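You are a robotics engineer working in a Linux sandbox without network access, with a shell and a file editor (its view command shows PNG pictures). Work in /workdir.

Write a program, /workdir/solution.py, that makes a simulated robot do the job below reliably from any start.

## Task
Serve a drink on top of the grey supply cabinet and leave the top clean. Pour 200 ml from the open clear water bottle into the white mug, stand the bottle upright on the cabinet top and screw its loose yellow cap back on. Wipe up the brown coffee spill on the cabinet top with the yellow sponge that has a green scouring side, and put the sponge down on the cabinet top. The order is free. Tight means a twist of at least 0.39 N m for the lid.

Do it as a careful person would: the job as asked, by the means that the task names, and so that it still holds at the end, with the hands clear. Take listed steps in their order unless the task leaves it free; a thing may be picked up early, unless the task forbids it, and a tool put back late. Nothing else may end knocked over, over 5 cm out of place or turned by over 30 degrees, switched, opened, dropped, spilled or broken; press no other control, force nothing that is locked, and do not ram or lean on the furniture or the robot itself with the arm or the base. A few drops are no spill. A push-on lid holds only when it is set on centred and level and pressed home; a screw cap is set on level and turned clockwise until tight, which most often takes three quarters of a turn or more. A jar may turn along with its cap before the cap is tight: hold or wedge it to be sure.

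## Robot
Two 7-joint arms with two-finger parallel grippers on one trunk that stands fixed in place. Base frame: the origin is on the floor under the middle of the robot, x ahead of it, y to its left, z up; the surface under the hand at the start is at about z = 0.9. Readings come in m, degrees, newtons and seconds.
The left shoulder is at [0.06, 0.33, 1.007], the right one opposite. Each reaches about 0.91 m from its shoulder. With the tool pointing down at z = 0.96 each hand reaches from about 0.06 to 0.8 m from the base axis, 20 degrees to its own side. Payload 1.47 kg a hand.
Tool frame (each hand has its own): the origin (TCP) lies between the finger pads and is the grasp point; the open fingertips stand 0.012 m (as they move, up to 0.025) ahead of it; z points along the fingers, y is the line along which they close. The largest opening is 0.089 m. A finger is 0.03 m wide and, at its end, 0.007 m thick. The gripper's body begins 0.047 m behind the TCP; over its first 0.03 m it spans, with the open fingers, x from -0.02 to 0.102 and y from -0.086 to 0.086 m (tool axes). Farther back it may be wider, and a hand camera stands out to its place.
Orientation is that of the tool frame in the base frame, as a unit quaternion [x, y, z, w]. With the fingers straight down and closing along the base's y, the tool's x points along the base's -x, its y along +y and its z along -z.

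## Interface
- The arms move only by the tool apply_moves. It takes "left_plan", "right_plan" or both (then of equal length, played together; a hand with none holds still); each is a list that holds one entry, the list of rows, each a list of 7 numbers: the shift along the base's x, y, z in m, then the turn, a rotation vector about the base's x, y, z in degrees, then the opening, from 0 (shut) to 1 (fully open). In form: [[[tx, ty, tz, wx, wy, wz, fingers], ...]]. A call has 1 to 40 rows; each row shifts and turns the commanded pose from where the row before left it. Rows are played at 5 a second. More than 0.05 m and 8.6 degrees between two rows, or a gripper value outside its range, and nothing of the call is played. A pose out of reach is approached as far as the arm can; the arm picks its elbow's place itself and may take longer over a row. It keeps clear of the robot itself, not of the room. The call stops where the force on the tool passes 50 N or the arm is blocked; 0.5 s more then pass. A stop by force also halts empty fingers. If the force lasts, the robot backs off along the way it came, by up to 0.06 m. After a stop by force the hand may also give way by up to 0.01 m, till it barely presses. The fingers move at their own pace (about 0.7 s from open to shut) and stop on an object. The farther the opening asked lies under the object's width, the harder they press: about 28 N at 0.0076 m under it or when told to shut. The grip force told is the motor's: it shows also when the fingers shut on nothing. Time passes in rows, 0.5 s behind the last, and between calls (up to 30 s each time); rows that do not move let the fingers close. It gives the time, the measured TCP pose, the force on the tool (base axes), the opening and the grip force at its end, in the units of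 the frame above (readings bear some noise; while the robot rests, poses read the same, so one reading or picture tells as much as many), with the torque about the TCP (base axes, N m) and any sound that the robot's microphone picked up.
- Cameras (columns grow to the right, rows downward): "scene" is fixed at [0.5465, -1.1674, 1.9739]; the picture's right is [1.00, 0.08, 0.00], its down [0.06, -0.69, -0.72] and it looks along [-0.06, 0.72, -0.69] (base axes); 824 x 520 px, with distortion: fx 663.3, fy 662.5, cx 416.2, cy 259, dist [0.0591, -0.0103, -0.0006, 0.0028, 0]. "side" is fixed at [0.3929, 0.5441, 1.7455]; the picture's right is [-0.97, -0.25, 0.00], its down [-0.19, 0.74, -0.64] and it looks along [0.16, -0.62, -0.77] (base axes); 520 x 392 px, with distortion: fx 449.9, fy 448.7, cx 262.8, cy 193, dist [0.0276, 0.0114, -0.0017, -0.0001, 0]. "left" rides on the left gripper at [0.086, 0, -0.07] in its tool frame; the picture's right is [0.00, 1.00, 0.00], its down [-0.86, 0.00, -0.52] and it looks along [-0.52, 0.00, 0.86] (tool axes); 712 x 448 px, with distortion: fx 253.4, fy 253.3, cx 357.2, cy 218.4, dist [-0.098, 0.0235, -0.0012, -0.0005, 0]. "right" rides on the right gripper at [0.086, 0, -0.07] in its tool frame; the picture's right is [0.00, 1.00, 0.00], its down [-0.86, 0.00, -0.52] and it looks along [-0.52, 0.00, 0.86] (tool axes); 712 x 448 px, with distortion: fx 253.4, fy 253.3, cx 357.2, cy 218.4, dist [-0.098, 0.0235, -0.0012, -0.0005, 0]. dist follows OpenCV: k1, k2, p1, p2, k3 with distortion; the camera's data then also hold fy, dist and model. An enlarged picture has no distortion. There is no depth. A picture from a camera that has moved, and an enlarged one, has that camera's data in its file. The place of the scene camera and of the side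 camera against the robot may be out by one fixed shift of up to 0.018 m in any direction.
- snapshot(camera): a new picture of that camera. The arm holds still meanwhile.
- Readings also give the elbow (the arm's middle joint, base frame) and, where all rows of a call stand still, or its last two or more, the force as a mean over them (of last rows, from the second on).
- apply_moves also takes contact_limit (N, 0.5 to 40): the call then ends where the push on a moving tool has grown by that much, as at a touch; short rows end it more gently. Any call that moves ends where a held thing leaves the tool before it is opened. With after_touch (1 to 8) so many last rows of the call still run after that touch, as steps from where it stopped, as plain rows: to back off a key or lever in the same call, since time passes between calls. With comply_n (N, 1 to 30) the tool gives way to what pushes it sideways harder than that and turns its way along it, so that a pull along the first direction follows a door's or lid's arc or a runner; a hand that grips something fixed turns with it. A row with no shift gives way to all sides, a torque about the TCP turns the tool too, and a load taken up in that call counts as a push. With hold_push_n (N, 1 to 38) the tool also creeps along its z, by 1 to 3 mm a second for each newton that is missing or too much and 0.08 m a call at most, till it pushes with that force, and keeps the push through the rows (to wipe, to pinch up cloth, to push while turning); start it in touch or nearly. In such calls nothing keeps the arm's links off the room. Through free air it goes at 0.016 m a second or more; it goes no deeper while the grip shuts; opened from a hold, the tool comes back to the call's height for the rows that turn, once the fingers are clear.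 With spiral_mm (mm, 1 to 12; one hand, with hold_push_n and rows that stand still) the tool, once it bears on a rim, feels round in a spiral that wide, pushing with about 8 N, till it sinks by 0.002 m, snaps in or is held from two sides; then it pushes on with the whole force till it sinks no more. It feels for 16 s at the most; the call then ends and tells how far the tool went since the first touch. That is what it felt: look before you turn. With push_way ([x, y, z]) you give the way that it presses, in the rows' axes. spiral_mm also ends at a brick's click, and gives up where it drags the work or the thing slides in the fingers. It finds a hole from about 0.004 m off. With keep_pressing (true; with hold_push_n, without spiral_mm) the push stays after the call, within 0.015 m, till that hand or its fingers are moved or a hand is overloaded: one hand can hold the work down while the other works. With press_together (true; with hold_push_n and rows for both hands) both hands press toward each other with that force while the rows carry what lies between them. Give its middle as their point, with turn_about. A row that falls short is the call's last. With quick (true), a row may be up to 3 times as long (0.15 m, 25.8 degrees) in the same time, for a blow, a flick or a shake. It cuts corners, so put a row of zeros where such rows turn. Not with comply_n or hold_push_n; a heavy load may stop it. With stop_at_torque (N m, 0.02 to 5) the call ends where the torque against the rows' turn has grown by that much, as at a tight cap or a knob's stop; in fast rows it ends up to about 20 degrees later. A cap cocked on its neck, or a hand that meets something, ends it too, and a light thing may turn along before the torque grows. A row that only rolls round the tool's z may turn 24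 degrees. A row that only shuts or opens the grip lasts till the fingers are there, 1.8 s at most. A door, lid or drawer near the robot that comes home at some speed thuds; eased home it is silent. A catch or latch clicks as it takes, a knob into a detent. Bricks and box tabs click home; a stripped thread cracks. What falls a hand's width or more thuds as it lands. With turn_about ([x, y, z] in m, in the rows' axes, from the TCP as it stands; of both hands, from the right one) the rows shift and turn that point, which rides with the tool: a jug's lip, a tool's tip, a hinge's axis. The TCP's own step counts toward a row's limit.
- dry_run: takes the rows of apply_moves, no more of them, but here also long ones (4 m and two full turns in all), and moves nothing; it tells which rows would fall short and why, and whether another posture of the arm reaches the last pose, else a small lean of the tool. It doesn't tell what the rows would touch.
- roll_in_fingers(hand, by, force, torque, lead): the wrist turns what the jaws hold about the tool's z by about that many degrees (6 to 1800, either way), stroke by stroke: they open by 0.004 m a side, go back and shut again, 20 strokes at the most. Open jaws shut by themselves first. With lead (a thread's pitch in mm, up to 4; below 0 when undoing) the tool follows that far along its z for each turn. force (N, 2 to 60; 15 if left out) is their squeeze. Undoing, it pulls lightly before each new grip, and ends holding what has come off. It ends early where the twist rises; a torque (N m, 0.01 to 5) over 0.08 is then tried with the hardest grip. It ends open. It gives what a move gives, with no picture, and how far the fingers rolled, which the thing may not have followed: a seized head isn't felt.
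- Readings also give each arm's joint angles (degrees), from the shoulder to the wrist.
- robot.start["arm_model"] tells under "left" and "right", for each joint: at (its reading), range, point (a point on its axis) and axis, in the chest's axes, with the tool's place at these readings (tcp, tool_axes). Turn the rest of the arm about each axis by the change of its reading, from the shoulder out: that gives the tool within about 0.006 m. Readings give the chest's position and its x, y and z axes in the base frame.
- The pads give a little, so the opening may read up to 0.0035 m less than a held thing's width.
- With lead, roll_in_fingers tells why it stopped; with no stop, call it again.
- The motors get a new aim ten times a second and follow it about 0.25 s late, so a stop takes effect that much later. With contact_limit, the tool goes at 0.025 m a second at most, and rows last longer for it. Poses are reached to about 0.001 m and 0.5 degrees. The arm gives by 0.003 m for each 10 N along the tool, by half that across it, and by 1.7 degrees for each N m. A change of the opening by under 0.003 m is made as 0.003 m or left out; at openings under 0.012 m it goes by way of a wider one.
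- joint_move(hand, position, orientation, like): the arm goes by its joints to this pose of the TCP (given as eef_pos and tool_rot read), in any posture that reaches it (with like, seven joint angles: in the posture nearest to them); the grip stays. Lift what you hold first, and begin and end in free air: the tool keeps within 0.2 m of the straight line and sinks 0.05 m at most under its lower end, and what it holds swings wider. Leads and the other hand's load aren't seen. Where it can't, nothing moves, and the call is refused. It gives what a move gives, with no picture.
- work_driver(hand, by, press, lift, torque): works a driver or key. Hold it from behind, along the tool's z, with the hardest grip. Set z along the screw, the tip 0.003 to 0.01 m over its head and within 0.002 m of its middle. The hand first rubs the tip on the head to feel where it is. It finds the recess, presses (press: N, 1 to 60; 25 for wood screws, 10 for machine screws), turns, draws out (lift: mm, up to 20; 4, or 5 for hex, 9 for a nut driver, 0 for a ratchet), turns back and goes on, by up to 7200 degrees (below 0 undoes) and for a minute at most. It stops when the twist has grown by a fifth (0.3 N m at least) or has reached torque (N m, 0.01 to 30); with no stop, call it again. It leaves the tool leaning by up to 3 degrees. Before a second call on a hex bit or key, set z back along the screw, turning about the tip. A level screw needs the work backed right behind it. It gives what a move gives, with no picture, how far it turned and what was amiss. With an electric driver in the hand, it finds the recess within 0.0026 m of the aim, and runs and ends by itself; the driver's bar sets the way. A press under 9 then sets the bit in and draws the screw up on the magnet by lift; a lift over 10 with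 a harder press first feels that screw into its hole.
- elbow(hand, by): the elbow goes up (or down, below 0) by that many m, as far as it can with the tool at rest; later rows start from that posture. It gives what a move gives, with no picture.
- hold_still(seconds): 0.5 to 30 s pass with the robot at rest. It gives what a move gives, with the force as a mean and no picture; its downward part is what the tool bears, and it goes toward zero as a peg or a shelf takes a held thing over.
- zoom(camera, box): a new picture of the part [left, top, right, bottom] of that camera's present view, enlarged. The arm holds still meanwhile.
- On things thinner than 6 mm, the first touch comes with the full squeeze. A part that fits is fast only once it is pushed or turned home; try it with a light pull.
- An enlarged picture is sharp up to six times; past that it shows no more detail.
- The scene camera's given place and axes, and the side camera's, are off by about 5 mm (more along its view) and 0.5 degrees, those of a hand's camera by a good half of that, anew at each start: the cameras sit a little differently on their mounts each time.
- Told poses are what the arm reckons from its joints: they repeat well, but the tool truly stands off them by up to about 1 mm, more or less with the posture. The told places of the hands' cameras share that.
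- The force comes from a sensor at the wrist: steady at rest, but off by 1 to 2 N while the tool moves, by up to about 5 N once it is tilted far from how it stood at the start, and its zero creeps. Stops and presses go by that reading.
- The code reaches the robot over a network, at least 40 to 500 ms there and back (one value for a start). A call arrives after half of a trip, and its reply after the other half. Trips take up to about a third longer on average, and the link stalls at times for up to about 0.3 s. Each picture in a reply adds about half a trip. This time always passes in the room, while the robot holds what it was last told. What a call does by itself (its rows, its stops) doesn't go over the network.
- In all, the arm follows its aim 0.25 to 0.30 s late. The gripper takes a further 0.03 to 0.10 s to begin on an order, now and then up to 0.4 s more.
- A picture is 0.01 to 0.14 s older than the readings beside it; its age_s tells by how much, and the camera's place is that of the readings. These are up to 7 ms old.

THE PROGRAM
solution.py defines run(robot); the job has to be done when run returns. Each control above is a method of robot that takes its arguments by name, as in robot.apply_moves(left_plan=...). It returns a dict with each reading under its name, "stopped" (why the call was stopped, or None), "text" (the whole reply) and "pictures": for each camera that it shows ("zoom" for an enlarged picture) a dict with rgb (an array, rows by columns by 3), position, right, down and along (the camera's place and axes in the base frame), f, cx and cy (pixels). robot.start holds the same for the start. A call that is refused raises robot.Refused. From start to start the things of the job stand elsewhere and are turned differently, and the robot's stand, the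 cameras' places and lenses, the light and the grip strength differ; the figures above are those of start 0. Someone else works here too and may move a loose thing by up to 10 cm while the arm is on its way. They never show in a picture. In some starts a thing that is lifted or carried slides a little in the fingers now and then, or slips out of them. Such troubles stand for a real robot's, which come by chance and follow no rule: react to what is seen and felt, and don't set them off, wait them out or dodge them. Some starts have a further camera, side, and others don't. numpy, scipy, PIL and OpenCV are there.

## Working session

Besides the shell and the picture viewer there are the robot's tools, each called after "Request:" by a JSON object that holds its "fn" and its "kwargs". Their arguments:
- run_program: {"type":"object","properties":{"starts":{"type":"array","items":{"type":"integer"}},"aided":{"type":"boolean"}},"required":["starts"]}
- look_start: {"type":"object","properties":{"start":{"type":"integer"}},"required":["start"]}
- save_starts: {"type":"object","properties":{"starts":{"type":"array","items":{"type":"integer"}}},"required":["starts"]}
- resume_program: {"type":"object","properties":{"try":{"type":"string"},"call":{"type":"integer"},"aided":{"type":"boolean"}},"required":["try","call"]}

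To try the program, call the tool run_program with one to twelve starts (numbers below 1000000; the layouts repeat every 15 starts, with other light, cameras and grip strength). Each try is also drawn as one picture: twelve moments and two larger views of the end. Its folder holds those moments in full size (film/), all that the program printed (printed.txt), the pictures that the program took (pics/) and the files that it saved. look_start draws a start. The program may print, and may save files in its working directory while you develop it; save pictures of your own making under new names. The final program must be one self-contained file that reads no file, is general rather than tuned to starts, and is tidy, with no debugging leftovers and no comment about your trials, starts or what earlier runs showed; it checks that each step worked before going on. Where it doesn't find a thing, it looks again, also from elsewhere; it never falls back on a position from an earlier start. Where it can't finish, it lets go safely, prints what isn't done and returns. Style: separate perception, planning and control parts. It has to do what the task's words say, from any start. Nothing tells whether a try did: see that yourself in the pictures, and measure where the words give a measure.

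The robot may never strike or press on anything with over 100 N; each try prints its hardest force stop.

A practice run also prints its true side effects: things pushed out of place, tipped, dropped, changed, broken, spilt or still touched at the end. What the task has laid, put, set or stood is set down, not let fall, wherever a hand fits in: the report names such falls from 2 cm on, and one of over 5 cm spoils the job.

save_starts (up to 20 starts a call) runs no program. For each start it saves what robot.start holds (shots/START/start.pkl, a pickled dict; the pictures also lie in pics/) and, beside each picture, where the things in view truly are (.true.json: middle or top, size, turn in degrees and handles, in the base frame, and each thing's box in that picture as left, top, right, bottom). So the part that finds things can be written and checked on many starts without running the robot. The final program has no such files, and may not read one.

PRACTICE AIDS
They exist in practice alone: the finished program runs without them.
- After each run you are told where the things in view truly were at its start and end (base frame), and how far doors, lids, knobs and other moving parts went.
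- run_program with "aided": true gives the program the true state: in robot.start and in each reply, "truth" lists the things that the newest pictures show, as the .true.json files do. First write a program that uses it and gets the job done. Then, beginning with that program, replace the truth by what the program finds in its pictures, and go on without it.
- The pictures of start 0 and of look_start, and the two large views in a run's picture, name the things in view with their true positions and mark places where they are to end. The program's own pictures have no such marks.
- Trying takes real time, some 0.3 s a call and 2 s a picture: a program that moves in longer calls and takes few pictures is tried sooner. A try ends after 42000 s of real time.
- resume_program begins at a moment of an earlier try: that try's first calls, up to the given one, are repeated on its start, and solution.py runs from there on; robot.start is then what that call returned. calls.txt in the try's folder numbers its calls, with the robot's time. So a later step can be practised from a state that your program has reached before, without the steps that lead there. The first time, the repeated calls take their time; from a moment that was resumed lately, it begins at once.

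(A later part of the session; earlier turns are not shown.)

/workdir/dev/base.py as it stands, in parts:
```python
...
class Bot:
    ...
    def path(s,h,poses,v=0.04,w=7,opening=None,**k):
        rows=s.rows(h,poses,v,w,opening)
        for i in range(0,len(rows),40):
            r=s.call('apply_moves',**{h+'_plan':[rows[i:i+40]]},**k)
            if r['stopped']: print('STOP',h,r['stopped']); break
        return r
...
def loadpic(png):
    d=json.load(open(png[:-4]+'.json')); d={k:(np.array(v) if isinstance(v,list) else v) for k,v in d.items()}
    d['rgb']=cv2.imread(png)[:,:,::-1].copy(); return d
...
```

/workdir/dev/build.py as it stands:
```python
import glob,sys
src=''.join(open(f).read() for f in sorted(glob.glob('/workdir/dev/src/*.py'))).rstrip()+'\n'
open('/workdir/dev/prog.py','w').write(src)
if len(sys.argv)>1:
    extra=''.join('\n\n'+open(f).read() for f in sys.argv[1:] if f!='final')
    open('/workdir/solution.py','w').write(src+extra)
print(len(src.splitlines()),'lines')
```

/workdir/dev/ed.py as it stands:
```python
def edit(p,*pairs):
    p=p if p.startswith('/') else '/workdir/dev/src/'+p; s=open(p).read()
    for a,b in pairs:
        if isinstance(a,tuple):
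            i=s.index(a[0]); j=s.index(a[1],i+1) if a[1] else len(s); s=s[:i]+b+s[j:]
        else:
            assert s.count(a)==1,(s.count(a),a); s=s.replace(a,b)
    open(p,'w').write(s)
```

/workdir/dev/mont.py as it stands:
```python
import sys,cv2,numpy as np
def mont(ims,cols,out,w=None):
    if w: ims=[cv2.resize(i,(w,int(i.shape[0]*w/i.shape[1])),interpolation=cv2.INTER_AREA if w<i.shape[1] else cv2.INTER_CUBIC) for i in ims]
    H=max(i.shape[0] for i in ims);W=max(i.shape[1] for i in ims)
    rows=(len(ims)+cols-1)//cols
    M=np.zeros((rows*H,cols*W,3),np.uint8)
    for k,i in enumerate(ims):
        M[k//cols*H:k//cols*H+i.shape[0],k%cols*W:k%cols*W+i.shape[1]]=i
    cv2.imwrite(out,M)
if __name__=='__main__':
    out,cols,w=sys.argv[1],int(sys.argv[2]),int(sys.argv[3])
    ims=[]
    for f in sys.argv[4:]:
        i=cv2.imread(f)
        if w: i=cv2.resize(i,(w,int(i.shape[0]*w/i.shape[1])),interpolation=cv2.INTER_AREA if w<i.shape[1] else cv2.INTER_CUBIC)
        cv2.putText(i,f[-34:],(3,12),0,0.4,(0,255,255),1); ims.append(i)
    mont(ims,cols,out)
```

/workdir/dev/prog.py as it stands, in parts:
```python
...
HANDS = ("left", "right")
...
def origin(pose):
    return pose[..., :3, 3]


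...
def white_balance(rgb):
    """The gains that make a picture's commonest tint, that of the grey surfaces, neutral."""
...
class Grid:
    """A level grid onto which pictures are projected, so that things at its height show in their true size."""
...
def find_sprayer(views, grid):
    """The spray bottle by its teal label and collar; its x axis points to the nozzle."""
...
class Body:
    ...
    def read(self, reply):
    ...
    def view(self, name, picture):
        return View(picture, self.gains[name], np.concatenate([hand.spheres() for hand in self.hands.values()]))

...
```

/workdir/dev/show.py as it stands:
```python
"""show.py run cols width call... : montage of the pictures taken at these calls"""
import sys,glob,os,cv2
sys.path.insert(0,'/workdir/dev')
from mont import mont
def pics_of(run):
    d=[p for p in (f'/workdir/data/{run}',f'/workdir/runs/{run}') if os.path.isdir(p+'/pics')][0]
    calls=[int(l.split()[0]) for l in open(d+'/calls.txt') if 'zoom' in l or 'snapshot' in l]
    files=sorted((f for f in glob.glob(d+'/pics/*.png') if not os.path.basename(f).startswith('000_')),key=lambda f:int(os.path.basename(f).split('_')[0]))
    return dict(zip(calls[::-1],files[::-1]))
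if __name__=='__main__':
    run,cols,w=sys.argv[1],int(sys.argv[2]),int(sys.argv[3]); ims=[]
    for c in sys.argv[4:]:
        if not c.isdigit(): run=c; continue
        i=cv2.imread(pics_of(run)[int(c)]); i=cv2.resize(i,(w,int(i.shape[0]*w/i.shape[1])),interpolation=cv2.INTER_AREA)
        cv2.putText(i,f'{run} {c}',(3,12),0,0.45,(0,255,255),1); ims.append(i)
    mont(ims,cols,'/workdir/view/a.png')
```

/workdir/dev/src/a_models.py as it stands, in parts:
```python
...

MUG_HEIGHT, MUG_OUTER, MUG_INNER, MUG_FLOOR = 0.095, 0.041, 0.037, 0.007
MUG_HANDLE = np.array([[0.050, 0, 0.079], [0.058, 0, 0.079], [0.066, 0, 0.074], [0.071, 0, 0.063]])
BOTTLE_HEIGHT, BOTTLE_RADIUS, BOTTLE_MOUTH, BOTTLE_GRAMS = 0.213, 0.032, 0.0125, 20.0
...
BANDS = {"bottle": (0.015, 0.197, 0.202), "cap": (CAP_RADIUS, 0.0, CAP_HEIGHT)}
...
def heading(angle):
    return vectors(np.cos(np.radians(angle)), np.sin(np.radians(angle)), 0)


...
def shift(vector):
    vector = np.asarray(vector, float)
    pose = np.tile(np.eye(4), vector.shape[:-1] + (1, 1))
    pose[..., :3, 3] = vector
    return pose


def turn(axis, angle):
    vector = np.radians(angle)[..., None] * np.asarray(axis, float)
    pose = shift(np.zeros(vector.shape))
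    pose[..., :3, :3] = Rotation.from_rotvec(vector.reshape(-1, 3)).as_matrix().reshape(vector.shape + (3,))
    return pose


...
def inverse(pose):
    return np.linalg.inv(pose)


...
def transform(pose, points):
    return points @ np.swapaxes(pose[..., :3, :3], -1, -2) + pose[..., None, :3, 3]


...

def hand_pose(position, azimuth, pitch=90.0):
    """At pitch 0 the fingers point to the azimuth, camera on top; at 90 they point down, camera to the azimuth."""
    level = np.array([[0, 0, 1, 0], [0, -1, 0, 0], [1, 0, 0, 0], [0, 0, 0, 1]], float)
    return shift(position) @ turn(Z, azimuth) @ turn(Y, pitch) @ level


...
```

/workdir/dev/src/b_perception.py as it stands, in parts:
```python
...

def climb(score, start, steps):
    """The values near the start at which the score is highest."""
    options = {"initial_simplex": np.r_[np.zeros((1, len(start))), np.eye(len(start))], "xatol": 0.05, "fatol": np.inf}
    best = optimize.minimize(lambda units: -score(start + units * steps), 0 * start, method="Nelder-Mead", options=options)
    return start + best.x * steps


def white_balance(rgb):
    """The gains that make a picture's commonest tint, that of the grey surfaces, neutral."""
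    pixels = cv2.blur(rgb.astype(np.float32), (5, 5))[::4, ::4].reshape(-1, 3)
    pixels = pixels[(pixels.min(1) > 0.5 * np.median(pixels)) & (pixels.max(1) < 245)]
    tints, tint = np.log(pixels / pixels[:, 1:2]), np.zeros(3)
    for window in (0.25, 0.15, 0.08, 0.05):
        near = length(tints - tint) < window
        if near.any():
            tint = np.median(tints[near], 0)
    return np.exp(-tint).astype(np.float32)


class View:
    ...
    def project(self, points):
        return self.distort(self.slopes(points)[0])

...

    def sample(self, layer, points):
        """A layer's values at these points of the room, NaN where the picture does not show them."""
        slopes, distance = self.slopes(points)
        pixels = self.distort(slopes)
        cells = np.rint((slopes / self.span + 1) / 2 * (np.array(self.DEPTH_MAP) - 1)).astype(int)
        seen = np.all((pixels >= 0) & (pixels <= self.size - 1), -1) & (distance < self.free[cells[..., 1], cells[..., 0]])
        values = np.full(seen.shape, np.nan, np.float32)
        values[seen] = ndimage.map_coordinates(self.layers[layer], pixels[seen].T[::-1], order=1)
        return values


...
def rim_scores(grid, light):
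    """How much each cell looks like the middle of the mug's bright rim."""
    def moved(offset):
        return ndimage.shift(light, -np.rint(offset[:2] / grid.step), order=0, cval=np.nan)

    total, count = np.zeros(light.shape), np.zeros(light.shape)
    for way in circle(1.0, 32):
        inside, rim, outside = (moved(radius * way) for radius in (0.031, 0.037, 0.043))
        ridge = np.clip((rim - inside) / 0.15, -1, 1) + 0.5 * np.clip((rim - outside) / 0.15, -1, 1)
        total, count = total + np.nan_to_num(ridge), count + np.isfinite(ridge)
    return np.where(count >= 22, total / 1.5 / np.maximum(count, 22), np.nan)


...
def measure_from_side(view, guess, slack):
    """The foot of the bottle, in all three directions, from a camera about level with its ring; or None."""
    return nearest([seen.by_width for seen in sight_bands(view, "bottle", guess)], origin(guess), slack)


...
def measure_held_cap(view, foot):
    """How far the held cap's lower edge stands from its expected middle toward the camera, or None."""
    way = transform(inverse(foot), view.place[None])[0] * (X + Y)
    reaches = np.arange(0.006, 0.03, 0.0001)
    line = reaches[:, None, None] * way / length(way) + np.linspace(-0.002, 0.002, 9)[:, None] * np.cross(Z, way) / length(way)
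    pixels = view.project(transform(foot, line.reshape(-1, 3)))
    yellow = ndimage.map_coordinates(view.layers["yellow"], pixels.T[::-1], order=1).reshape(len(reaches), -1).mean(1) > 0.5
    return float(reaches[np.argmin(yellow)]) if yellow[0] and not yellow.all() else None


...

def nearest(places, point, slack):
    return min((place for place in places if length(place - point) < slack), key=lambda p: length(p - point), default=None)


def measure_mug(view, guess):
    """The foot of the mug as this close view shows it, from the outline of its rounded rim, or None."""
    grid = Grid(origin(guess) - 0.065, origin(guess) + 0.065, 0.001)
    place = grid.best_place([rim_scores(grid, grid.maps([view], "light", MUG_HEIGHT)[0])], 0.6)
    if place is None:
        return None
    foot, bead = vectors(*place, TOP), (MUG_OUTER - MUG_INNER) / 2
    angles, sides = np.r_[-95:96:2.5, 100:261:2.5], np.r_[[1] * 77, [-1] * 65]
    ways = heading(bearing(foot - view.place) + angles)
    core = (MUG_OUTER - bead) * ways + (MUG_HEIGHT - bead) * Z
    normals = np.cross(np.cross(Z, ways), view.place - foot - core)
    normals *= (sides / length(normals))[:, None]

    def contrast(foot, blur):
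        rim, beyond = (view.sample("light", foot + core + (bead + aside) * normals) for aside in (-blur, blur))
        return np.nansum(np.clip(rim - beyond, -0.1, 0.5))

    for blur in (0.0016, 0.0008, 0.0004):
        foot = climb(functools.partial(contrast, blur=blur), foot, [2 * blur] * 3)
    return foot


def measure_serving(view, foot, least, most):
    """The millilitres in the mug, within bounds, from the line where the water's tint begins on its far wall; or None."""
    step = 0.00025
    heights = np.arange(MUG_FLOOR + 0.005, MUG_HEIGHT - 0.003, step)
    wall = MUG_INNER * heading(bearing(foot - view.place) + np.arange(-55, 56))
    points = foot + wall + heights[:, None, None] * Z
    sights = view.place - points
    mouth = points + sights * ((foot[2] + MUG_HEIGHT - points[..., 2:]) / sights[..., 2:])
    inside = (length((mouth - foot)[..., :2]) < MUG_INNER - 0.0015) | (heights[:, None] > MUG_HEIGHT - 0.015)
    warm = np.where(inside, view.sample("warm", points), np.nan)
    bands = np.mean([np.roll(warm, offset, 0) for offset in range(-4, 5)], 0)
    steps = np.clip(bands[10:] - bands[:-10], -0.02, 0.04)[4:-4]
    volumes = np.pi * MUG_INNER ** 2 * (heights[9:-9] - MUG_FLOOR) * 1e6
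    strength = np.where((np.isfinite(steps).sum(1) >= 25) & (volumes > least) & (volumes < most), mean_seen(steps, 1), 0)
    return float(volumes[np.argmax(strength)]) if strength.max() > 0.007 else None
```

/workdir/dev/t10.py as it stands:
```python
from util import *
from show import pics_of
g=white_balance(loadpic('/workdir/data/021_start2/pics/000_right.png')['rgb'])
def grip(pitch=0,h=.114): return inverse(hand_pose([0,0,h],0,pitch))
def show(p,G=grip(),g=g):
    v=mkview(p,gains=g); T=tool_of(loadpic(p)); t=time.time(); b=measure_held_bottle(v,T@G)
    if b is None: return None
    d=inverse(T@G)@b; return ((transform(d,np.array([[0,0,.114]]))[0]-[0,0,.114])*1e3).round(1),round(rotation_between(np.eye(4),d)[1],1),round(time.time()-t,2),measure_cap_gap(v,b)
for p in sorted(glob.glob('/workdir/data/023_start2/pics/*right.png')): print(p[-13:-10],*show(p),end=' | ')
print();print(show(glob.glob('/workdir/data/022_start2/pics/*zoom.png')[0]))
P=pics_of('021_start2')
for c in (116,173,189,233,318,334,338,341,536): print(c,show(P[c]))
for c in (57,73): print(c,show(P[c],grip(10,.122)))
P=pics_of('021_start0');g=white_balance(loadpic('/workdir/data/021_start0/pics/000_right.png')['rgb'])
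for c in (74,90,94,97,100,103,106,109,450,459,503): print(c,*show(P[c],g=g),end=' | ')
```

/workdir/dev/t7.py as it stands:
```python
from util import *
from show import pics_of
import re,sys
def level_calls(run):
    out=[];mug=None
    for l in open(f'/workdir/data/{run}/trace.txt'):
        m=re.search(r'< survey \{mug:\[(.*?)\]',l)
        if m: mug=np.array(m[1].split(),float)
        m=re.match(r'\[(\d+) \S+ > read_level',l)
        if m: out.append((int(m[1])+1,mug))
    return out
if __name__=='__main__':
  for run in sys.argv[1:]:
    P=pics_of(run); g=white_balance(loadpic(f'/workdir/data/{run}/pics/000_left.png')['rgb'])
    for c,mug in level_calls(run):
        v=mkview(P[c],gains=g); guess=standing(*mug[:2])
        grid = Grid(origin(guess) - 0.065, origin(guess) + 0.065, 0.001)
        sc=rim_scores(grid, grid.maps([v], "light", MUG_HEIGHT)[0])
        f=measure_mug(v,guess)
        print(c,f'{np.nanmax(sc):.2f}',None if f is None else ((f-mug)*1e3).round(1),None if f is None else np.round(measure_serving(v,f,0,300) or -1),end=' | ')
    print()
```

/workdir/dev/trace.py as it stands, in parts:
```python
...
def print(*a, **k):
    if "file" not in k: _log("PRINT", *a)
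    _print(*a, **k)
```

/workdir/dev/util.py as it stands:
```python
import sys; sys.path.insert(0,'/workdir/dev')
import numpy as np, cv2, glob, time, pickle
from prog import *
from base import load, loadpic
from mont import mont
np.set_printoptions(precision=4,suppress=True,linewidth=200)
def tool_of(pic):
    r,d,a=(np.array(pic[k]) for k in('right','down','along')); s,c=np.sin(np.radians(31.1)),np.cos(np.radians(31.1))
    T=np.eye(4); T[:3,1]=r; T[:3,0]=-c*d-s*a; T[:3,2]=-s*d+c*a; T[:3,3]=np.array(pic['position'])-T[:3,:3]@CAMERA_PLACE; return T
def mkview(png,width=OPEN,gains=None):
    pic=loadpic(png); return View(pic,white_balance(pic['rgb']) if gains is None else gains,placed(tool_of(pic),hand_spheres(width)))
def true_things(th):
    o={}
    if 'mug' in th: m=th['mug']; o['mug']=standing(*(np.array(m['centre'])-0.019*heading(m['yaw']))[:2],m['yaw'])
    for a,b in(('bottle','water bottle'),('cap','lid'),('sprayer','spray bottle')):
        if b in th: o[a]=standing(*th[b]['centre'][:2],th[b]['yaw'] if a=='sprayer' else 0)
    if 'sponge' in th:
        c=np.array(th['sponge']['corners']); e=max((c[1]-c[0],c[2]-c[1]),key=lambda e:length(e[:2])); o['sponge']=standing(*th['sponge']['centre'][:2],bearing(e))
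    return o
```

```bash
cd /workdir && ls data/023_start2/pics | head -50; python - <<'E'
import cv2,glob,sys
sys.path.insert(0,'dev')
from mont import mont
fs=sorted(glob.glob('data/023_start2/pics/*right.png'))
print(len(fs))
from show import pics_of
P=pics_of('021_start2');Q=pics_of('021_start0')
ims=[cv2.resize(cv2.imread(f),(476,300),interpolation=cv2.INTER_AREA) for f in (fs[1],fs[-1],P[189],P[536],Q[459],Q[503])]
mont(ims,3,'view/a.png')
E
```

```text
215_right.json
215_right.png
217_right.json
217_right.png
219_right.json
219_right.png
221_right.json
221_right.png
223_right.json
223_right.png
225_right.json
225_right.png
227_right.json
227_right.png
229_right.json
229_right.png
232_right.json
232_right.png
234_right.json
234_right.png
236_right.json
236_right.png
238_right.json
238_right.png
240_right.json
240_right.png
242_right.json
242_right.png
244_right.json
244_right.png
246_right.json
246_right.png
248_right.json
248_right.png
251_right.json
251_right.png
253_right.json
253_right.png
255_right.json
255_right.png
257_right.json
257_right.png
21
```

View /workdir/view/a.png

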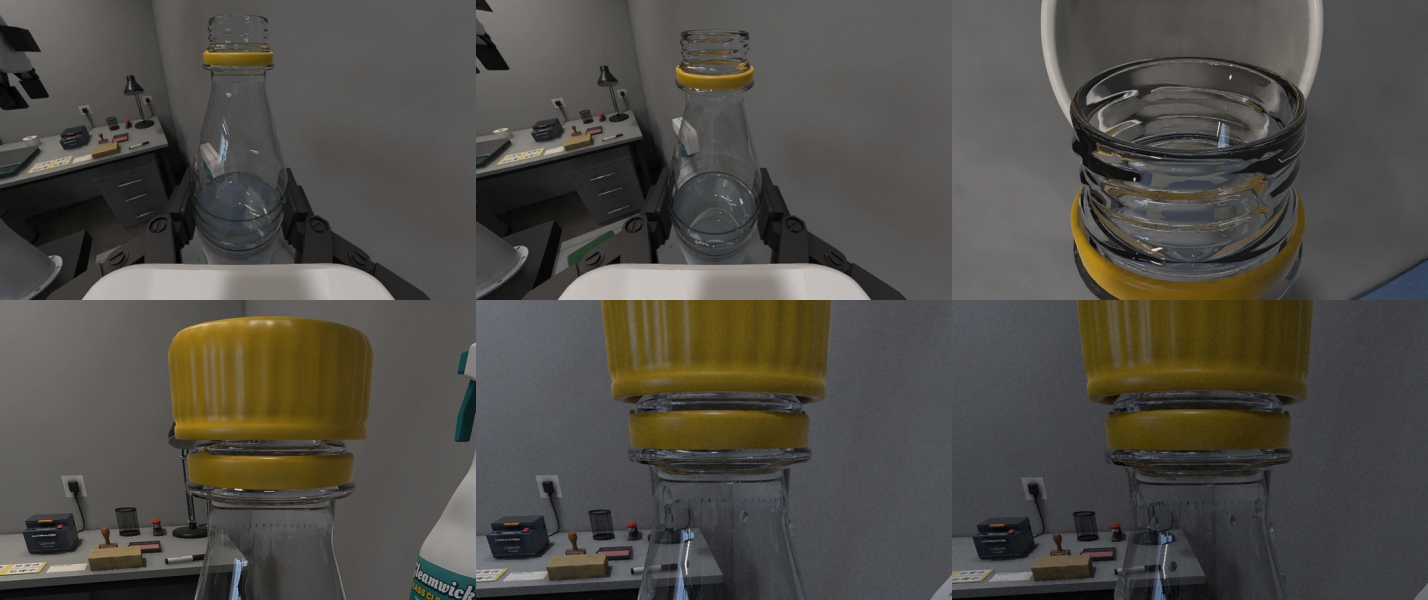

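```bash
cd /workdir/dev && python - <<'E'
from ed import edit
edit('a_models.py',
("MUG_HEIGHT, MUG_OUTER, MUG_INNER, MUG_FLOOR = 0.095, 0.041, 0.037, 0.007\n",
 "MUG_HEIGHT, MUG_OUTER, MUG_INNER = 0.095, 0.041, 0.037\nMUG_PROFILE = ([0.005, MUG_HEIGHT], [0.034, MUG_INNER])\n"),
("def hand_pose(position", '''def pivoted(bottle, slip):
    """The bottle's pose after a shift (x, y, z) of the ring on its neck and a turn about the y axis through it."""
    ring = BANDS["bottle"][1] * Z
    return bottle @ shift(ring + slip[:3]) @ turn(Y, slip[3]) @ shift(-ring)


def hand_pose(position'''))
edit('b_perception.py',
(("def climb(","def white_balance"),'''def climb(score, start, steps):
    """The values near the start at which the score is highest. Each row of steps is a way in which to search."""
    options = {"initial_simplex": np.r_[np.zeros((1, len(start))), np.eye(len(start))], "xatol": 0.05, "fatol": np.inf}
    best = optimize.minimize(lambda units: -score(start + units @ steps), 0 * start, method="Nelder-Mead", options=options)
    return start + best.x @ steps


'''),
("    def sample(self, layer, points):",'''    def shade(self, layer, points):
        """A layer's values where these points of the room fall in the picture, whatever stands before them."""
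        return ndimage.map_coordinates(self.layers[layer], np.moveaxis(self.project(points), -1, 0)[::-1], order=1)

    def sample(self, layer, points):'''),
("(0.031, 0.037, 0.043)","(0.033, 0.039, 0.045)"),
(("    pixels = view.project(transform(foot, line.reshape(-1, 3)))","def nearest("),'''    yellow = view.shade("yellow", transform(foot, line)).mean(1) > 0.5
    return float(reaches[np.argmin(yellow)]) if yellow[0] and not yellow.all() else None


def measure_held_bottle(view, guess):
    """The pose of the bottle in the fingers, from the place and the curve of the ring on its neck; or None."""
    foot = measure_from_side(view, guess, 0.05)
    if foot is None:
        return None
    radius, lower, upper = BANDS["bottle"]
    arc, flanks = heading(np.arange(115, 246, 5)), heading(np.repeat([102, 258], 8))
    outward = np.r_[0 * arc - Z, 0 * arc + Z, flanks]
    edge = np.r_[arc, arc, flanks] * [radius, 0.92 * radius, 0] + ((lower + upper) + outward * (upper - lower)) / 2 * Z

    def contrast(slip, blur):
        yellow = view.shade("yellow", transform(pivoted(guess, slip), edge + np.linspace(-blur, blur, 6)[:, None, None] * outward))
        return yellow[:3].mean() - yellow[3:].mean()

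    slip = np.r_[transform(inverse(guess), foot[None])[0], 0.0]
    for blur in (0.003, 0.0015, 0.001):
        slip = climb(functools.partial(contrast, blur=blur), slip, blur * np.diag([2, 0.6, 0.6, 3000]))
    return pivoted(guess, slip) if contrast(slip, 0.002) > 0.55 else None


def measure_cap_gap(view, bottle):
    """The gaps between the ring of the held bottle and the cap over it, at three places; None if no cap shows."""
    heights = np.arange(np.mean(BANDS["bottle"][1:]), BOTTLE_HEIGHT + 0.003, 0.0001)
    ways = heading(np.array([[140], [180], [220]]) + np.arange(-8, 9, 2))
    yellow = view.shade("yellow", transform(bottle, BANDS["bottle"][0] * ways + heights[:, None, None, None] * Z)).mean(2) > 0.6
    edges = [np.flatnonzero(np.diff(ndimage.binary_opening(column, iterations=6, border_value=1))) for column in yellow.T]
    return None if min(map(len, edges)) < 2 else np.array([heights[edge[1]] - heights[edge[0]] for edge in edges])


'''),
("foot, [2 * blur] * 3)","foot, blur * np.array([X, Y, (view.place - foot - MUG_HEIGHT * Z) / MUG_OUTER]))"),
("np.arange(MUG_FLOOR + 0.005, MUG_HEIGHT - 0.003, step)\n    wall = MUG_INNER * heading(","np.arange(MUG_PROFILE[0][0], MUG_HEIGHT - 0.003, step)\n    radii = np.interp(heights, *MUG_PROFILE)\n    wall = radii[:, None, None] * heading("),
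("np.pi * MUG_INNER ** 2 * (heights[9:-9] - MUG_FLOOR) * 1e6","np.cumsum(np.pi * radii ** 2 * step * 1e6)[8:-10]"),
("(volumes > least) &","(volumes > max(least, 25)) &"),
)
E
cd .. && python dev/build.py && cd dev && python t10.py && python t7.py 015 021_start0 021_start2 2>&1 | cut -c1-1500
```

```text
1675 lines
215 [10.6  0.4 -2.5] -2.7 0.06 [0.0134 0.0135 0.0135] | 217 [10.7  0.4 -2.5] -2.7 0.07 [0.0133 0.0135 0.0135] | 219 [10.2  0.4 -2.7] -2.3 0.08 [0.0133 0.0135 0.0135] | 221 [ 4.7  0.2 -6.8] 0.4 0.05 [0.0136 0.014  0.0138] | 223 [ 9.8  0.1 -6.4] -2.7 0.04 [0.0133 0.0135 0.0135] | 225 [ 9.4  0.1 -6.1] -3.2 0.05 [0.0132 0.0134 0.0135] | 227 [ 8.9  0.2 -6.1] -3.0 0.04 [0.0132 0.0134 0.0134] | 229 [ 8.7  0.1 -6.3] -2.7 0.05 [0.0132 0.0134 0.0134] | 232 [ 9.6  0.2 -6.3] -3.0 0.06 [0.0132 0.0135 0.0136] | 234 [ 9.4  0.3 -6.2] -3.1 0.05 [0.0132 0.0135 0.0137] | 236 [ 9.6  0.2 -6.3] -2.9 0.05 [0.0132 0.0135 0.0137] | 238 [ 9.6  0.2 -5.6] -9.1 0.05 [0.0131 0.0135 0.0133] | 240 [14.3  0.1 -3.6] -12.7 0.07 [0.0131 0.0135 0.0133] | 242 [ 7.9  0.1 -5.9] -7.9 0.05 [0.0132 0.0138 0.0134] | 244 [ 9.9  0.1 -5.4] -9.3 0.06 [0.0131 0.0135 0.0133] | 246 [ 6.4  0.1 -6.4] -6.8 0.05 [0.0133 0.0139 0.0135] | 248 [12.3  0.2 -4.7] -11.1 0.07 [0.013  0.0135 0.0133] | 251 [12.3  0.2 -4.7] -11.0 0.06 [0.013  0.0135 0.0133] | 253 [12.2  0.2 -4.7] -11.0 0.06 [0.013  0.0135 0.0134] | 255 [ 8.1  0.1 -5.9] -8.1 0.07 [0.0132 0.0136 0.0133] | 257 [13.9  0.1 -3.8] -12.4 0.05 [0.0131 0.0135 0.0133] | 
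(array([  4.6,  -0. , -10. ]), np.float64(-6.5), 0.11, array([0.013 , 0.0135, 0.0131]))
116 (array([14.1, -1.7, -3.8]), np.float64(0.2), 0.05, array([0.0135, 0.0135, 0.0134]))
173 (array([17.7,  2.8, -4.2]), np.float64(1.0), 0.05, array([0.013 , 0.0133, 0.0133]))
189 None
233 (array([ 26.5,   1.8, -17.5]), np.float64(-11.1), 0.06, array([0.0126, 0.0135, 0.0126]))
318 (array([13. ,  2.1, -4.1]), np.float64(1.6), 0.06, array([0.0131, 0.0135, 0.0135]))
334 (array([16.7,  3.1, -4.5]), np.float64(2.1), 0.06, array([0.0129, 0.0133, 0.0133]))
338 (array([11.7,  0.6, -2.8]), np.float64(-2.5), 0.04, array([0.0135, 0.0135, 0.0137]))
341 (array([17.5, -0.3, -4.3]), np.float64(0.8), 0.05, array([0.0132, 0.0133, 0.0133]))
536 (array([-12.4,   0. ,   7.6]), np.float64(6.6), 0.05, array([0.0135, 0.0135, 0.0136]))
57 (array([17.1,  0.1, -1.8]), np.float64(-3.5), 0.05, array([0.0129, 0.0134, 0.0132]))
73 (array([ 5.1,  0.2, -5.7]), np.float64(4.1), 0.06, array([0.0128, 0.0135, 0.0132]))
74 [5.5 2.2 1.2] 0.8 0.06 [0.014 0.014 0.014] | 90 [2.6 2.2 0.8] 2.4 0.06 [0.0139 0.0141 0.014 ] | 94 [6.8 2.4 1.5] -0.8 0.06 [0.014  0.014  0.0141] | 97 [3.  2.1 1.3] 0.7 0.05 [0.0143 0.0143 0.0143] | 100 [16.3  4.6  1.2] -0.5 0.09 [0.0135 0.0133 0.0133] | 103 [5.9 2.7 1.1] 0.7 0.07 [0.014  0.0139 0.014 ] | 106 [2.4 2.1 1.2] 1.3 0.11 [0.0143 0.0143 0.0143] | 109 [2.3 2.1 1.2] 1.3 0.07 [0.0143 0.0143 0.0143] | 450 [7.2 2.3 2.1] -3.5 0.07 [0.0138 0.0135 0.0138] | 459 [8.6 4.1 1.3] 0.3 0.05 [0.002  0.002  0.0022] | 503 [6.3 2.6 1.2] 0.5 0.07 [0.0022 0.002  0.0023] | 
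89 1.00 [ 4.8 -4.5 -1.9] -1 | 93 1.00 [ 4.8 -4.2 -1.4] -1 | 96 0.89 [ 4.7 -4.2 -1.5] -1 | 99 0.94 [ 4.7 -4.2 -1.8] 48.0 | 102 0.96 [ 4.7 -4.3 -1.7] 76.0 | 105 0.93 [ 4.7 -4.3 -1.7] 104.0 | 108 0.97 [ 4.8 -4.3 -1.8] 127.0 | 111 0.91 [ 4.7 -4.1 -1.6] 147.0 | 114 0.92 [ 4.8 -4.2 -1.6] 166.0 | 117 0.89 [ 4.7 -4.2 -1.6] 180.0 | 120 0.97 [ 4.8 -4.7 -2.1] 184.0 | 173 1.00 [ 5.8 -2.3 -0.5] 177.0 | 177 0.94 [ 5.7 -2.6 -0.9] 178.0 | 180 0.97 [ 5.8 -2.7 -1.2] 179.0 | 183 0.96 [ 5.8 -2.7 -1.1] 178.0 | 186 0.97 [ 5.9 -2.5 -1. ] 178.0 | 189 0.94 [ 5.7 -2.5 -0.9] 178.0 | 192 0.95 [ 5.8 -2.4 -0.7] 178.0 | 195 0.94 [ 5.7 -2.5 -0.9] 178.0 | 198 0.93 [ 5.8 -2.5 -0.8] 178.0 | 201 0.97 [ 5.8 -2.4 -0.8] 186.0 | 204 0.92 [ 5.8 -2.5 -0.9] 186.0 | 233 1.00 [5.  1.8 0.4] 179.0 | 272 1.00 [ 5.4 -2.2 -1.4] 179.0 | 276 0.94 [ 5.4 -2.  -1.2] 179.0 | 279 0.96 [ 5.4 -2.1 -1.3] 179.0 | 282 0.94 [ 5.4 -2.  -1.1] 179.0 | 285 0.97 [ 5.5 -1.7 -1. ] 179.0 | 288 0.93 [ 5.4 -2.  -0.9] 179.0 | 291 0.94 [ 5.4 -2.  -1. ] 179.0 | 294 0.95 [ 5.5 -2.1 -1.2] 179.0 | 297 0.94 [ 5.4 -1.9 -1. ] 179.0 | 300 0.93 [ 5.4 -2.  -1.1] 187.0 | 303 0.92 [ 5.5 -1.8 -1. ] 188.0 | 307 0.91 [ 5.4 -2.  -1. ] 188.0 | 310 0.91 [ 5.5 -1.8 -0.7] 188.0 | 314 0.93 [ 5.4 -1.9 -0.9] 181.0 | 317 0.94 [ 5.4 -2.  -1. ] 181.0 | 320 0.92 [ 5.4 -1.9 -0.9] 181.0 | 323 0.92 [ 5.4 -1.9 -0.7] 189.0 | 351 1.00 [5.2 2.1 0.7] 183.0 | 
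72 1.00 [ 3.1 -6.7 -4.4] -1 | 131 1.00 [ 3.1 -5.1 -4.5] -1 | 188 1.00 [ 6.3 -1.1 -5.1] -1 | 276 1.00 [ 3.2 -5.  -4.3] -1 | 333 1.00 [ 3.5 -5.  -4.4] -1 | 337 1.00 [ 3.8 -6.  -5. ] -1 | 340 0.98 [ 3.9 -6.  -5.1] -1 | 343 0.96 [ 3.5 -4.9 -4.1] -1 | 346 0.97 [ 3.6 -5.4 -4.7] -1 | 
```

```bash
cd /workdir/dev && python - <<'E'
from ed import edit
edit('b_perception.py',
(("    def contrast(slip, blur):","def measure_cap_gap"),'''    probes = edge + np.linspace(-0.0025, 0.0025, 26)[:, None, None] * outward
    start, steps = np.r_[transform(inverse(guess), foot[None])[0], 0.0], np.array([0.001, 0.0002, 0.0002, 1.0])

    def overhang(units):
        """By how many millimetres the yellow reaches past each point of the expected outline."""
        yellow = view.shade("yellow", transform(pivoted(guess, start + units * steps), probes))
        return 5 * np.maximum.accumulate(yellow[::-1]).mean(0) - 2.5

    def rates(units):
        return np.array([overhang(units + step) - overhang(units - step) for step in np.eye(4)]).T / 2

    fit = optimize.least_squares(overhang, np.zeros(4), rates, loss="cauchy", f_scale=0.3, max_nfev=25)
    return pivoted(guess, start + fit.x * steps) if np.median(np.abs(fit.fun)) < 0.8 else None


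'''),
("return None if min(map(len, edges)) < 2 else","return None if min(map(len, edges)) < 2 or yellow.mean() < 0.4 else"))
s=open('src/b_perception.py').read().replace("/ 2 * Z\n\n    probes","/ 2 * Z\n    probes"); open('src/b_perception.py','w').write(s)
E
cd .. && python dev/build.py && cd dev && python t10.py
```

```text
1679 lines
215 [ 2.9  0.3 -3.2] 2.3 0.05 None | 217 [ 3.6  0.4 -3.1] 1.7 0.04 None | 219 [ 5.1  0.4 -3. ] 1.0 0.04 None | 221 [ 5.2  0.2 -6.6] -0.1 0.07 None | 223 [ 4.8  0.2 -6.7] 0.2 0.04 None | 225 [ 4.   0.2 -6.7] 0.5 0.05 None | 227 [ 2.5  0.1 -6.9] 1.5 0.06 None | 229 [ 2.8  0.1 -6.8] 1.2 0.07 None | 232 [ 3.6  0.2 -6.8] 1.0 0.05 None | 234 [ 3.7  0.3 -6.8] 0.7 0.04 None | 236 [ 3.8  0.2 -6.8] 0.9 0.04 None | 238 [ 7.8  0.2 -6. ] -7.8 0.05 None | 240 [ 8.8  0.1 -5.5] -8.6 0.08 None | 242 [ 7.9  0.2 -6. ] -7.8 0.04 None | 244 [ 8.2  0.2 -5.9] -8.1 0.07 None | 246 [ 7.7  0.2 -6.3] -7.4 0.05 None | 248 [ 7.4  0.3 -6. ] -7.6 0.07 None | 251 [ 8.   0.3 -5.8] -8.0 0.04 None | 253 [ 7.5  0.3 -6. ] -7.6 0.04 None | 255 [ 8.   0.2 -6. ] -8.0 0.04 None | 257 [ 8.4  0.1 -5.7] -8.3 0.04 None | 
(array([ 9.1,  0. , -6. ]), np.float64(-12.5), 0.05, None)
116 (array([-2. ,  0.2, -3.6]), np.float64(4.4), 0.05, None)
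173 (array([ 3.8,  0.4, -3.1]), np.float64(1.6), 0.05, None)
189 None
233 (array([  6.9,   1.5, -16.6]), np.float64(-4.3), 0.04, None)
318 (array([ 4.8,  0.1, -2.8]), np.float64(-0.1), 0.05, None)
334 (array([ 3.9,  0.2, -2.9]), np.float64(0.5), 0.04, None)
338 (array([ 2.2,  0.1, -3.2]), np.float64(2.0), 0.05, None)
341 (array([ 2.7,  0.1, -3.2]), np.float64(1.7), 0.05, None)
536 (array([-12.4,   0. ,   7.5]), np.float64(6.6), 0.06, None)
57 (array([17.4,  0.2, -1.5]), np.float64(-3.9), 0.05, None)
73 (array([11. ,  0.1, -2.9]), np.float64(-1.8), 0.06, None)
74 [3.7 2.  1. ] 2.1 0.04 None | 90 [1.9 2.2 1.1] 1.5 0.05 None | 94 [2.3 2.1 0.6] 1.1 0.07 None | 97 [2.8 2.1 0.7] 0.7 0.05 None | 100 [1.3 2.1 0.5] 2.0 0.05 None | 103 [-0.1  2.2  0.4] 2.6 0.04 None | 106 [1.3 2.2 0.5] 1.8 0.06 None | 109 [4.8 1.8 0.8] 2.1 0.04 None | 450 [-0.5  2.3  1.2] 1.6 0.05 None | 459 [2.5 2.1 2. ] -1.3 0.06 [0.0018 0.0017 0.002 ] | 503 [-2.5  2.2  1.3] 0.6 0.03 [0.0018 0.0017 0.002 ] | 
```

```bash
cd /workdir && python dev/show.py 021_start2 3 476 233 57 73 && grep -n -E "^\[(2[23][0-9]|5[4-9]|7[0-5]) " data/021_start2/trace.txt | cut -c1-170 | head -50
```

```text
83:[54 85s] < weigh -100.9174
84:[55 87s]      r [ 0.6846 -0.0567  1.0224] [  57   26  -50  111  124   61 -126] w0.0596/9 [ 0.9 -0.9  3.7]  
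85:[56 89s]      r [ 0.6844 -0.0565  1.0224] [  57   26  -51  111  124   61 -126] w0.0577/17 [ 0.3 -1.6  3.7]  
86:[56 89s] > load_mark right
87:[57 89s] < load_mark [-0.1206 -0.0009  0.0394]
88:[58 91s]      r [ 0.684  -0.0561  1.0618] [  59   22  -52  110  120   57 -122] w0.0577/17 [ 0.3 -0.1 -2.6]  
89:[58 91s] > weigh right
90:[59 93s] < weigh 268.0938
91:[59 93s] > start_on right _ the mug
104:[70 111s] < weigh 272.1713
105:[70 111s] tilt 0.0->71.2 served 0.0 total 349 flow 0.0
106:[71 115s]      r [ 0.5226 -0.1702  1.0145] [ 40  -3 -24 114   6  63 -46] w0.0570/16 [ 0.2 -1.  -3.5]  
107:[71 115s] > read_level left -60.0000 40.0000
108:[72 115s] > load_mark right
109:[73 115s] < load_mark [-0.1216 -0.0006  0.0363]
110:[73 115s] tilt 71.2->0.0 served 0.0 total 349 flow 0.0
111:[74 120s]      r [ 0.5616 -0.1015  1.1536] [  69  -22  -50  128   88   33 -115] w0.0570/15 [ 0.6 -0.3 -2.8]  
112:[74 120s] > weigh right
113:[75 122s] < weigh 298.6748
114:[75 122s] PRINT pour: level 0 weighed -27 total 349->349 11s grip 15.6
115:[75 122s] ! serve the bottle has slid to the fingertips
116:[75 122s] PRINT Trouble in pouring 200 ml: the bottle has slid to the fingertips.
117:[75 122s] > free_hands
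118:[75 122s] > start_on left _ where it should go
337:[221 364s]      r [ 0.3328 -0.2033  1.1805] [  37  -32  -17  111    9   99 -141] w0.0887/0 [ 0.  -0.6 -0.5]  
338:[222 367s]      r [ 0.3054 -0.2023  1.0736] [  17  -59  -30  160   43   71 -125] w0.0887/0 [ 0.2 -0.7  0.3]  
339:[223 369s]      r [ 0.4035 -0.274   1.0144] [  24  -44  -56  167   74   56 -138] w0.0887/0 [ 0.1 -0.6  0.5]  
340:[223 369s] < start_on [ 0.4607 -0.1923  1.014 ]{opening:1.0000}
341:[223 369s] > make_sure_nothing_moved
342:[225 369s] < make_sure_nothing_moved _
343:[225 369s] > refine right bottle _
344:[225 369s] > sight_from_side right
345:[226 369s] < sight_from_side [ 0.4684 -0.1987  0.9   ]
346:[226 369s] < refine [ 0.4684 -0.1987  0.9   ]
347:[227 371s]      r [ 0.4115 -0.2811  1.0132] [  26  -42  -59  164   74   57 -138] w0.0887/0 [ 0.4 -0.5  0.4]  
348:[228 376s]      r [ 0.4685 -0.198   1.0151] [  47  -29  -54  158  103   53 -151] w0.0887/0 [ 0.  -1.   0.5]  
349:[228 376s] > sight_from_side right 0.0220
350:[229 376s] < sight_from_side [ 0.4686 -0.1988  0.9   ]
351:[229 376s] > weigh right
352:[230 378s] < weigh -43.8328
353:[231 380s]      r [ 0.4684 -0.1983  1.0153] [  47  -29  -54  158  103   54 -151] w0.0588/8 [ 0.1 -0.8  0.5]  
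354:[232 382s]      r [ 0.4681 -0.1988  1.0156] [  47  -29  -54  158  103   54 -151] w0.0570/18 [-0.5 -1.4  3.2]  
355:[232 382s] > load_mark right
356:[233 382s] < load_mark [-0.1308 -0.0016  0.0031]
357:[234 384s]      r [ 0.4682 -0.1993  1.0559] [  43  -36  -47  157  101   47 -144] w0.0514/0 [ 0.5 -0.5  0. ] stopped in row 5 (right hand): the held thing left the too
358:[234 384s] ! serve the bottle slipped out of the right hand
359:[234 384s] PRINT Trouble in pouring 200 ml: the bottle slipped out of the right hand.
360:[234 384s] > free_hands
361:[234 384s] > start_on right _ where it should go
362:[236 389s]      r [ 0.3005 -0.3396  1.2798] [  50  -35  -23   88  -15  123 -158] w0.0514/0 [-0.1 -0.6 -1. ]  
```

View /workdir/view/a.png

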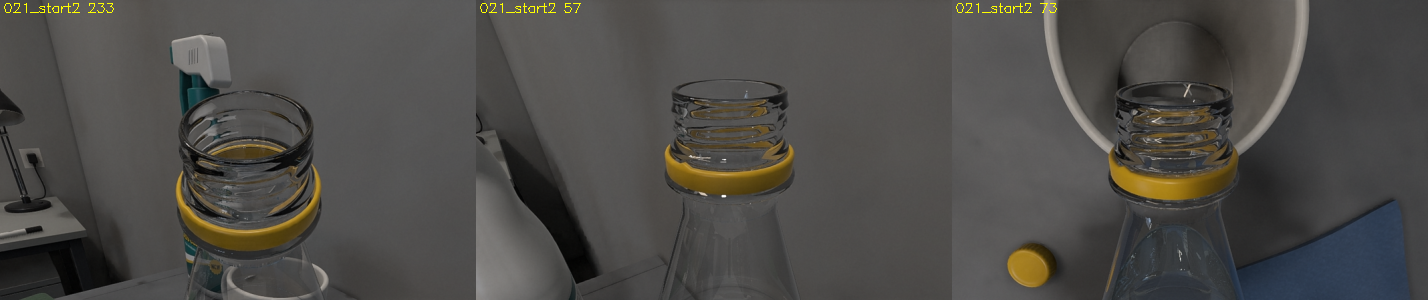

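```bash
cd /workdir && grep -E "^\[(1[89][0-9]|20[0-9]|21[0-9]) " data/021_start2/trace.txt | cut -c1-140 | grep -v -E "make_sure|> start_on" | head -40; grep -E "^ *(19[0-9]|2[012][0-9]) .*snap" data/021_start2/calls.txt | cut -c1-60; python dev/show.py 021_start2 2 712 224 225
```

```text
[181 290s]      l [0.2698 0.3882 1.2471] [  7 -37  -8 100  -9 118 -58] w0.0884/0 [ 0.5 -0.1  0.5]  
[182 294s]      l [0.3489 0.0857 1.2054] [-30 -27  43  94  27 105 102] w0.0884/0 [ 0.4  0.7 -0.4]  
[183 297s]      l [0.462  0.0335 1.2253] [-78 -18  94  70  23  99 158] w0.0884/0 [0.5 0.3 0.1]  
[183 297s] < start_on [0.4614 0.0331 1.2256]{}
[185 297s] > weigh right
[186 300s] < weigh 302.7523
[186 300s] tilt 0.0->73.3 served 0.0 total 318 flow 0.0
[187 305s]      r [ 0.5193 -0.1793  1.0108] [ 26  -8 -12 122  14  54 -53] w0.0581/18 [ 0.2 -0.5 -3.9]  
[187 305s] > read_level left -60.0000 40.0000
[188 305s] > load_mark right
[189 305s] < load_mark [-0.1305 -0.0064  0.0288]
[189 305s] tilt 73.3->0.0 served 0.0 total 318 flow 0.0
[190 310s]      r [ 0.5599 -0.1239  1.1594] [  45  -16  -36  131  104   52 -126] w0.0585/17 [ 0.6 -0.9 -2.8]  
[190 310s] > weigh right
[191 312s] < weigh 298.6748
[191 312s] PRINT pour: level 0 weighed 4 total 318->318 12s grip 17.6
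[191 312s] ! serve the bottle has slid to the fingertips
[191 312s] PRINT Trouble in pouring 200 ml: the bottle has slid to the fingertips.
[191 312s] > free_hands
[193 315s]      l [0.3007 0.3391 1.2804] [-53 -34  22  88  15 123 154] w0.0884/0 [0.4 0.3 0. ]  
[193 315s] < start_on [0.3  0.34 1.28]{}
[193 315s] > set_down right _
[195 318s]      r [ 0.5053 -0.2198  1.1326] [  37  -29  -43  143   89   57 -125] w0.0585/17 [ 0.6 -0.6 -2.7]  
[196 319s]      r [ 0.4945 -0.2106  1.1401] [  36  -32  -40  145   89   54 -124] w0.0585/17 [ 0.6 -0.9 -3.2]  
[197 320s]      r [ 0.4977 -0.1735  1.0669] [  42  -23  -45  149  101   58 -140] w0.0585/17 [ 0.3 -0.6 -2.9]  
[197 320s] < start_on [ 0.4977 -0.1733  1.027 ]{}
[200 322s]      r [ 0.4982 -0.1736  1.0521] [  43  -20  -46  149  102   61 -142] w0.0585/17 [ 0.3 -0.5 -3.1]  
[200 322s] > lower right [ 0.4977 -0.1733  1.027 ] 0.0120 3.5000
[201 326s]      r [ 0.4981 -0.1732  1.0162] [  44  -12  -49  150  105   68 -147] w0.0585/17 [ 0.8 -0.5 -2.4] stopped in row 13 (right hand):
[201 326s] < lower -0.0108
[201 326s] > let_go right
[202 327s]      r [ 0.498  -0.1732  1.0162] [  44  -12  -49  150  105   68 -147] w0.0887/0 [ 0.2 -0.5  0.5]  
[203 329s]      r [ 0.4532 -0.2516  1.016 ] [  32  -21  -55  155   86   71 -143] w0.0887/0 [ 0.4 -0.4  0.5]  
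[205 331s]      r [ 0.4605 -0.2169  1.0851] [  34  -21  -45  136   63   74 -136] w0.0887/0 [ 0.4 -0.5  0.2]  
[206 334s]      r [ 0.2703 -0.366   1.1797] [  30  -46  -28  113   -2  113 -155] w0.0887/0 [ 0.1 -0.5 -0.6]  
[207 336s]      r [ 0.3    -0.3392  1.2808] [  39  -32  -19   88  -12  122 -164] w0.0887/0 [-0.1 -1.1 -0.2]  
[207 336s] < start_on [ 0.3  -0.34  1.28]{}
[207 336s] > serve
[207 336s] > survey _
[209 340s]      l [0.2695 0.2609 1.3453] [-18 -22  18  66   9 134  76] w0.0884/0 [ 0.7  0.7 -0.3]  
198 320.3 s snapshot
199 320.5 s snapshot
214 349.8 s snapshot
215 350.0 s snapshot
224 369.1 s snapshot
225 369.3 s snapshot
```

View /workdir/view/a.png

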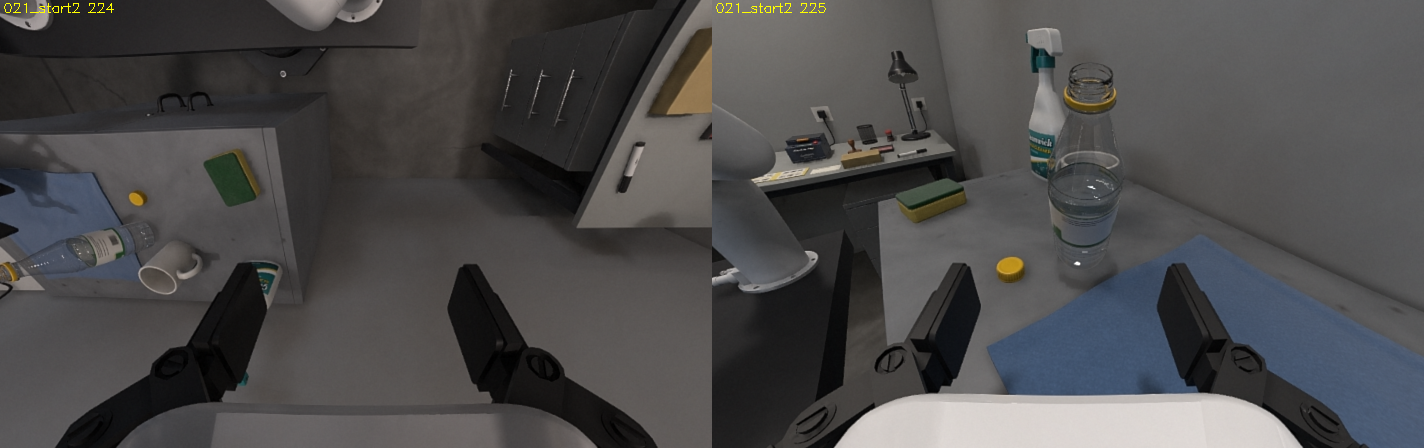

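```bash
cd /workdir/dev && cat > t11.py <<'E'
from util import *
from show import pics_of
import re
for run in sys.argv[1:]:
    P=pics_of(run); d=f'/workdir/data/{run}'
    G={n:white_balance(loadpic(f'{d}/pics/000_{n}.png')['rgb']) for n in HANDS}
    for l in open(d+'/trace.txt'):
        m=re.search(r'< survey .*sprayer:\[(.*?)\]',l)
        if m: spr=np.array(m[1].split(),float)
        m=re.match(r'\[(\d+) \S+ ! make_sure_nothing_moved (.*)',l)
        if m:
            c=int(m[1]); vs=[mkview(P[c-1],gains=G['left']),mkview(P[c],gains=G['right'])]; g=Grid((.3,-.6),(.8,.3))
            f=lambda v:(lambda p:None if p is None else (origin(p)-spr)[:2].round(3))(find_sprayer(v,g))
            print(run,c,m[2][:12],f(vs),'L',vs[0].place.round(2),f(vs[:1]),'R',vs[1].place.round(2),f(vs[1:]))
E
python t11.py 021_start0 021_start2
```

```text
021_start0 51 the sprayer  [-0.01   0.068] L [0.22 0.34 1.35] None R [ 0.55 -0.15  1.1 ] [-0.008  0.073]
021_start0 387 the sprayer  [0.051 0.082] L [ 0.44 -0.07  1.26] [-0.009 -0.026] R [ 0.42 -0.15  1.1 ] [0.051 0.082]
021_start2 427 the sprayer  [0.07  0.079] L [ 0.44 -0.07  1.26] None R [ 0.4  -0.15  1.1 ] [0.07  0.079]
021_start2 454 the sprayer  [-0.025 -0.041] L [0.21 0.34 1.35] None R [ 0.41 -0.15  1.1 ] [0.072 0.081]
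```

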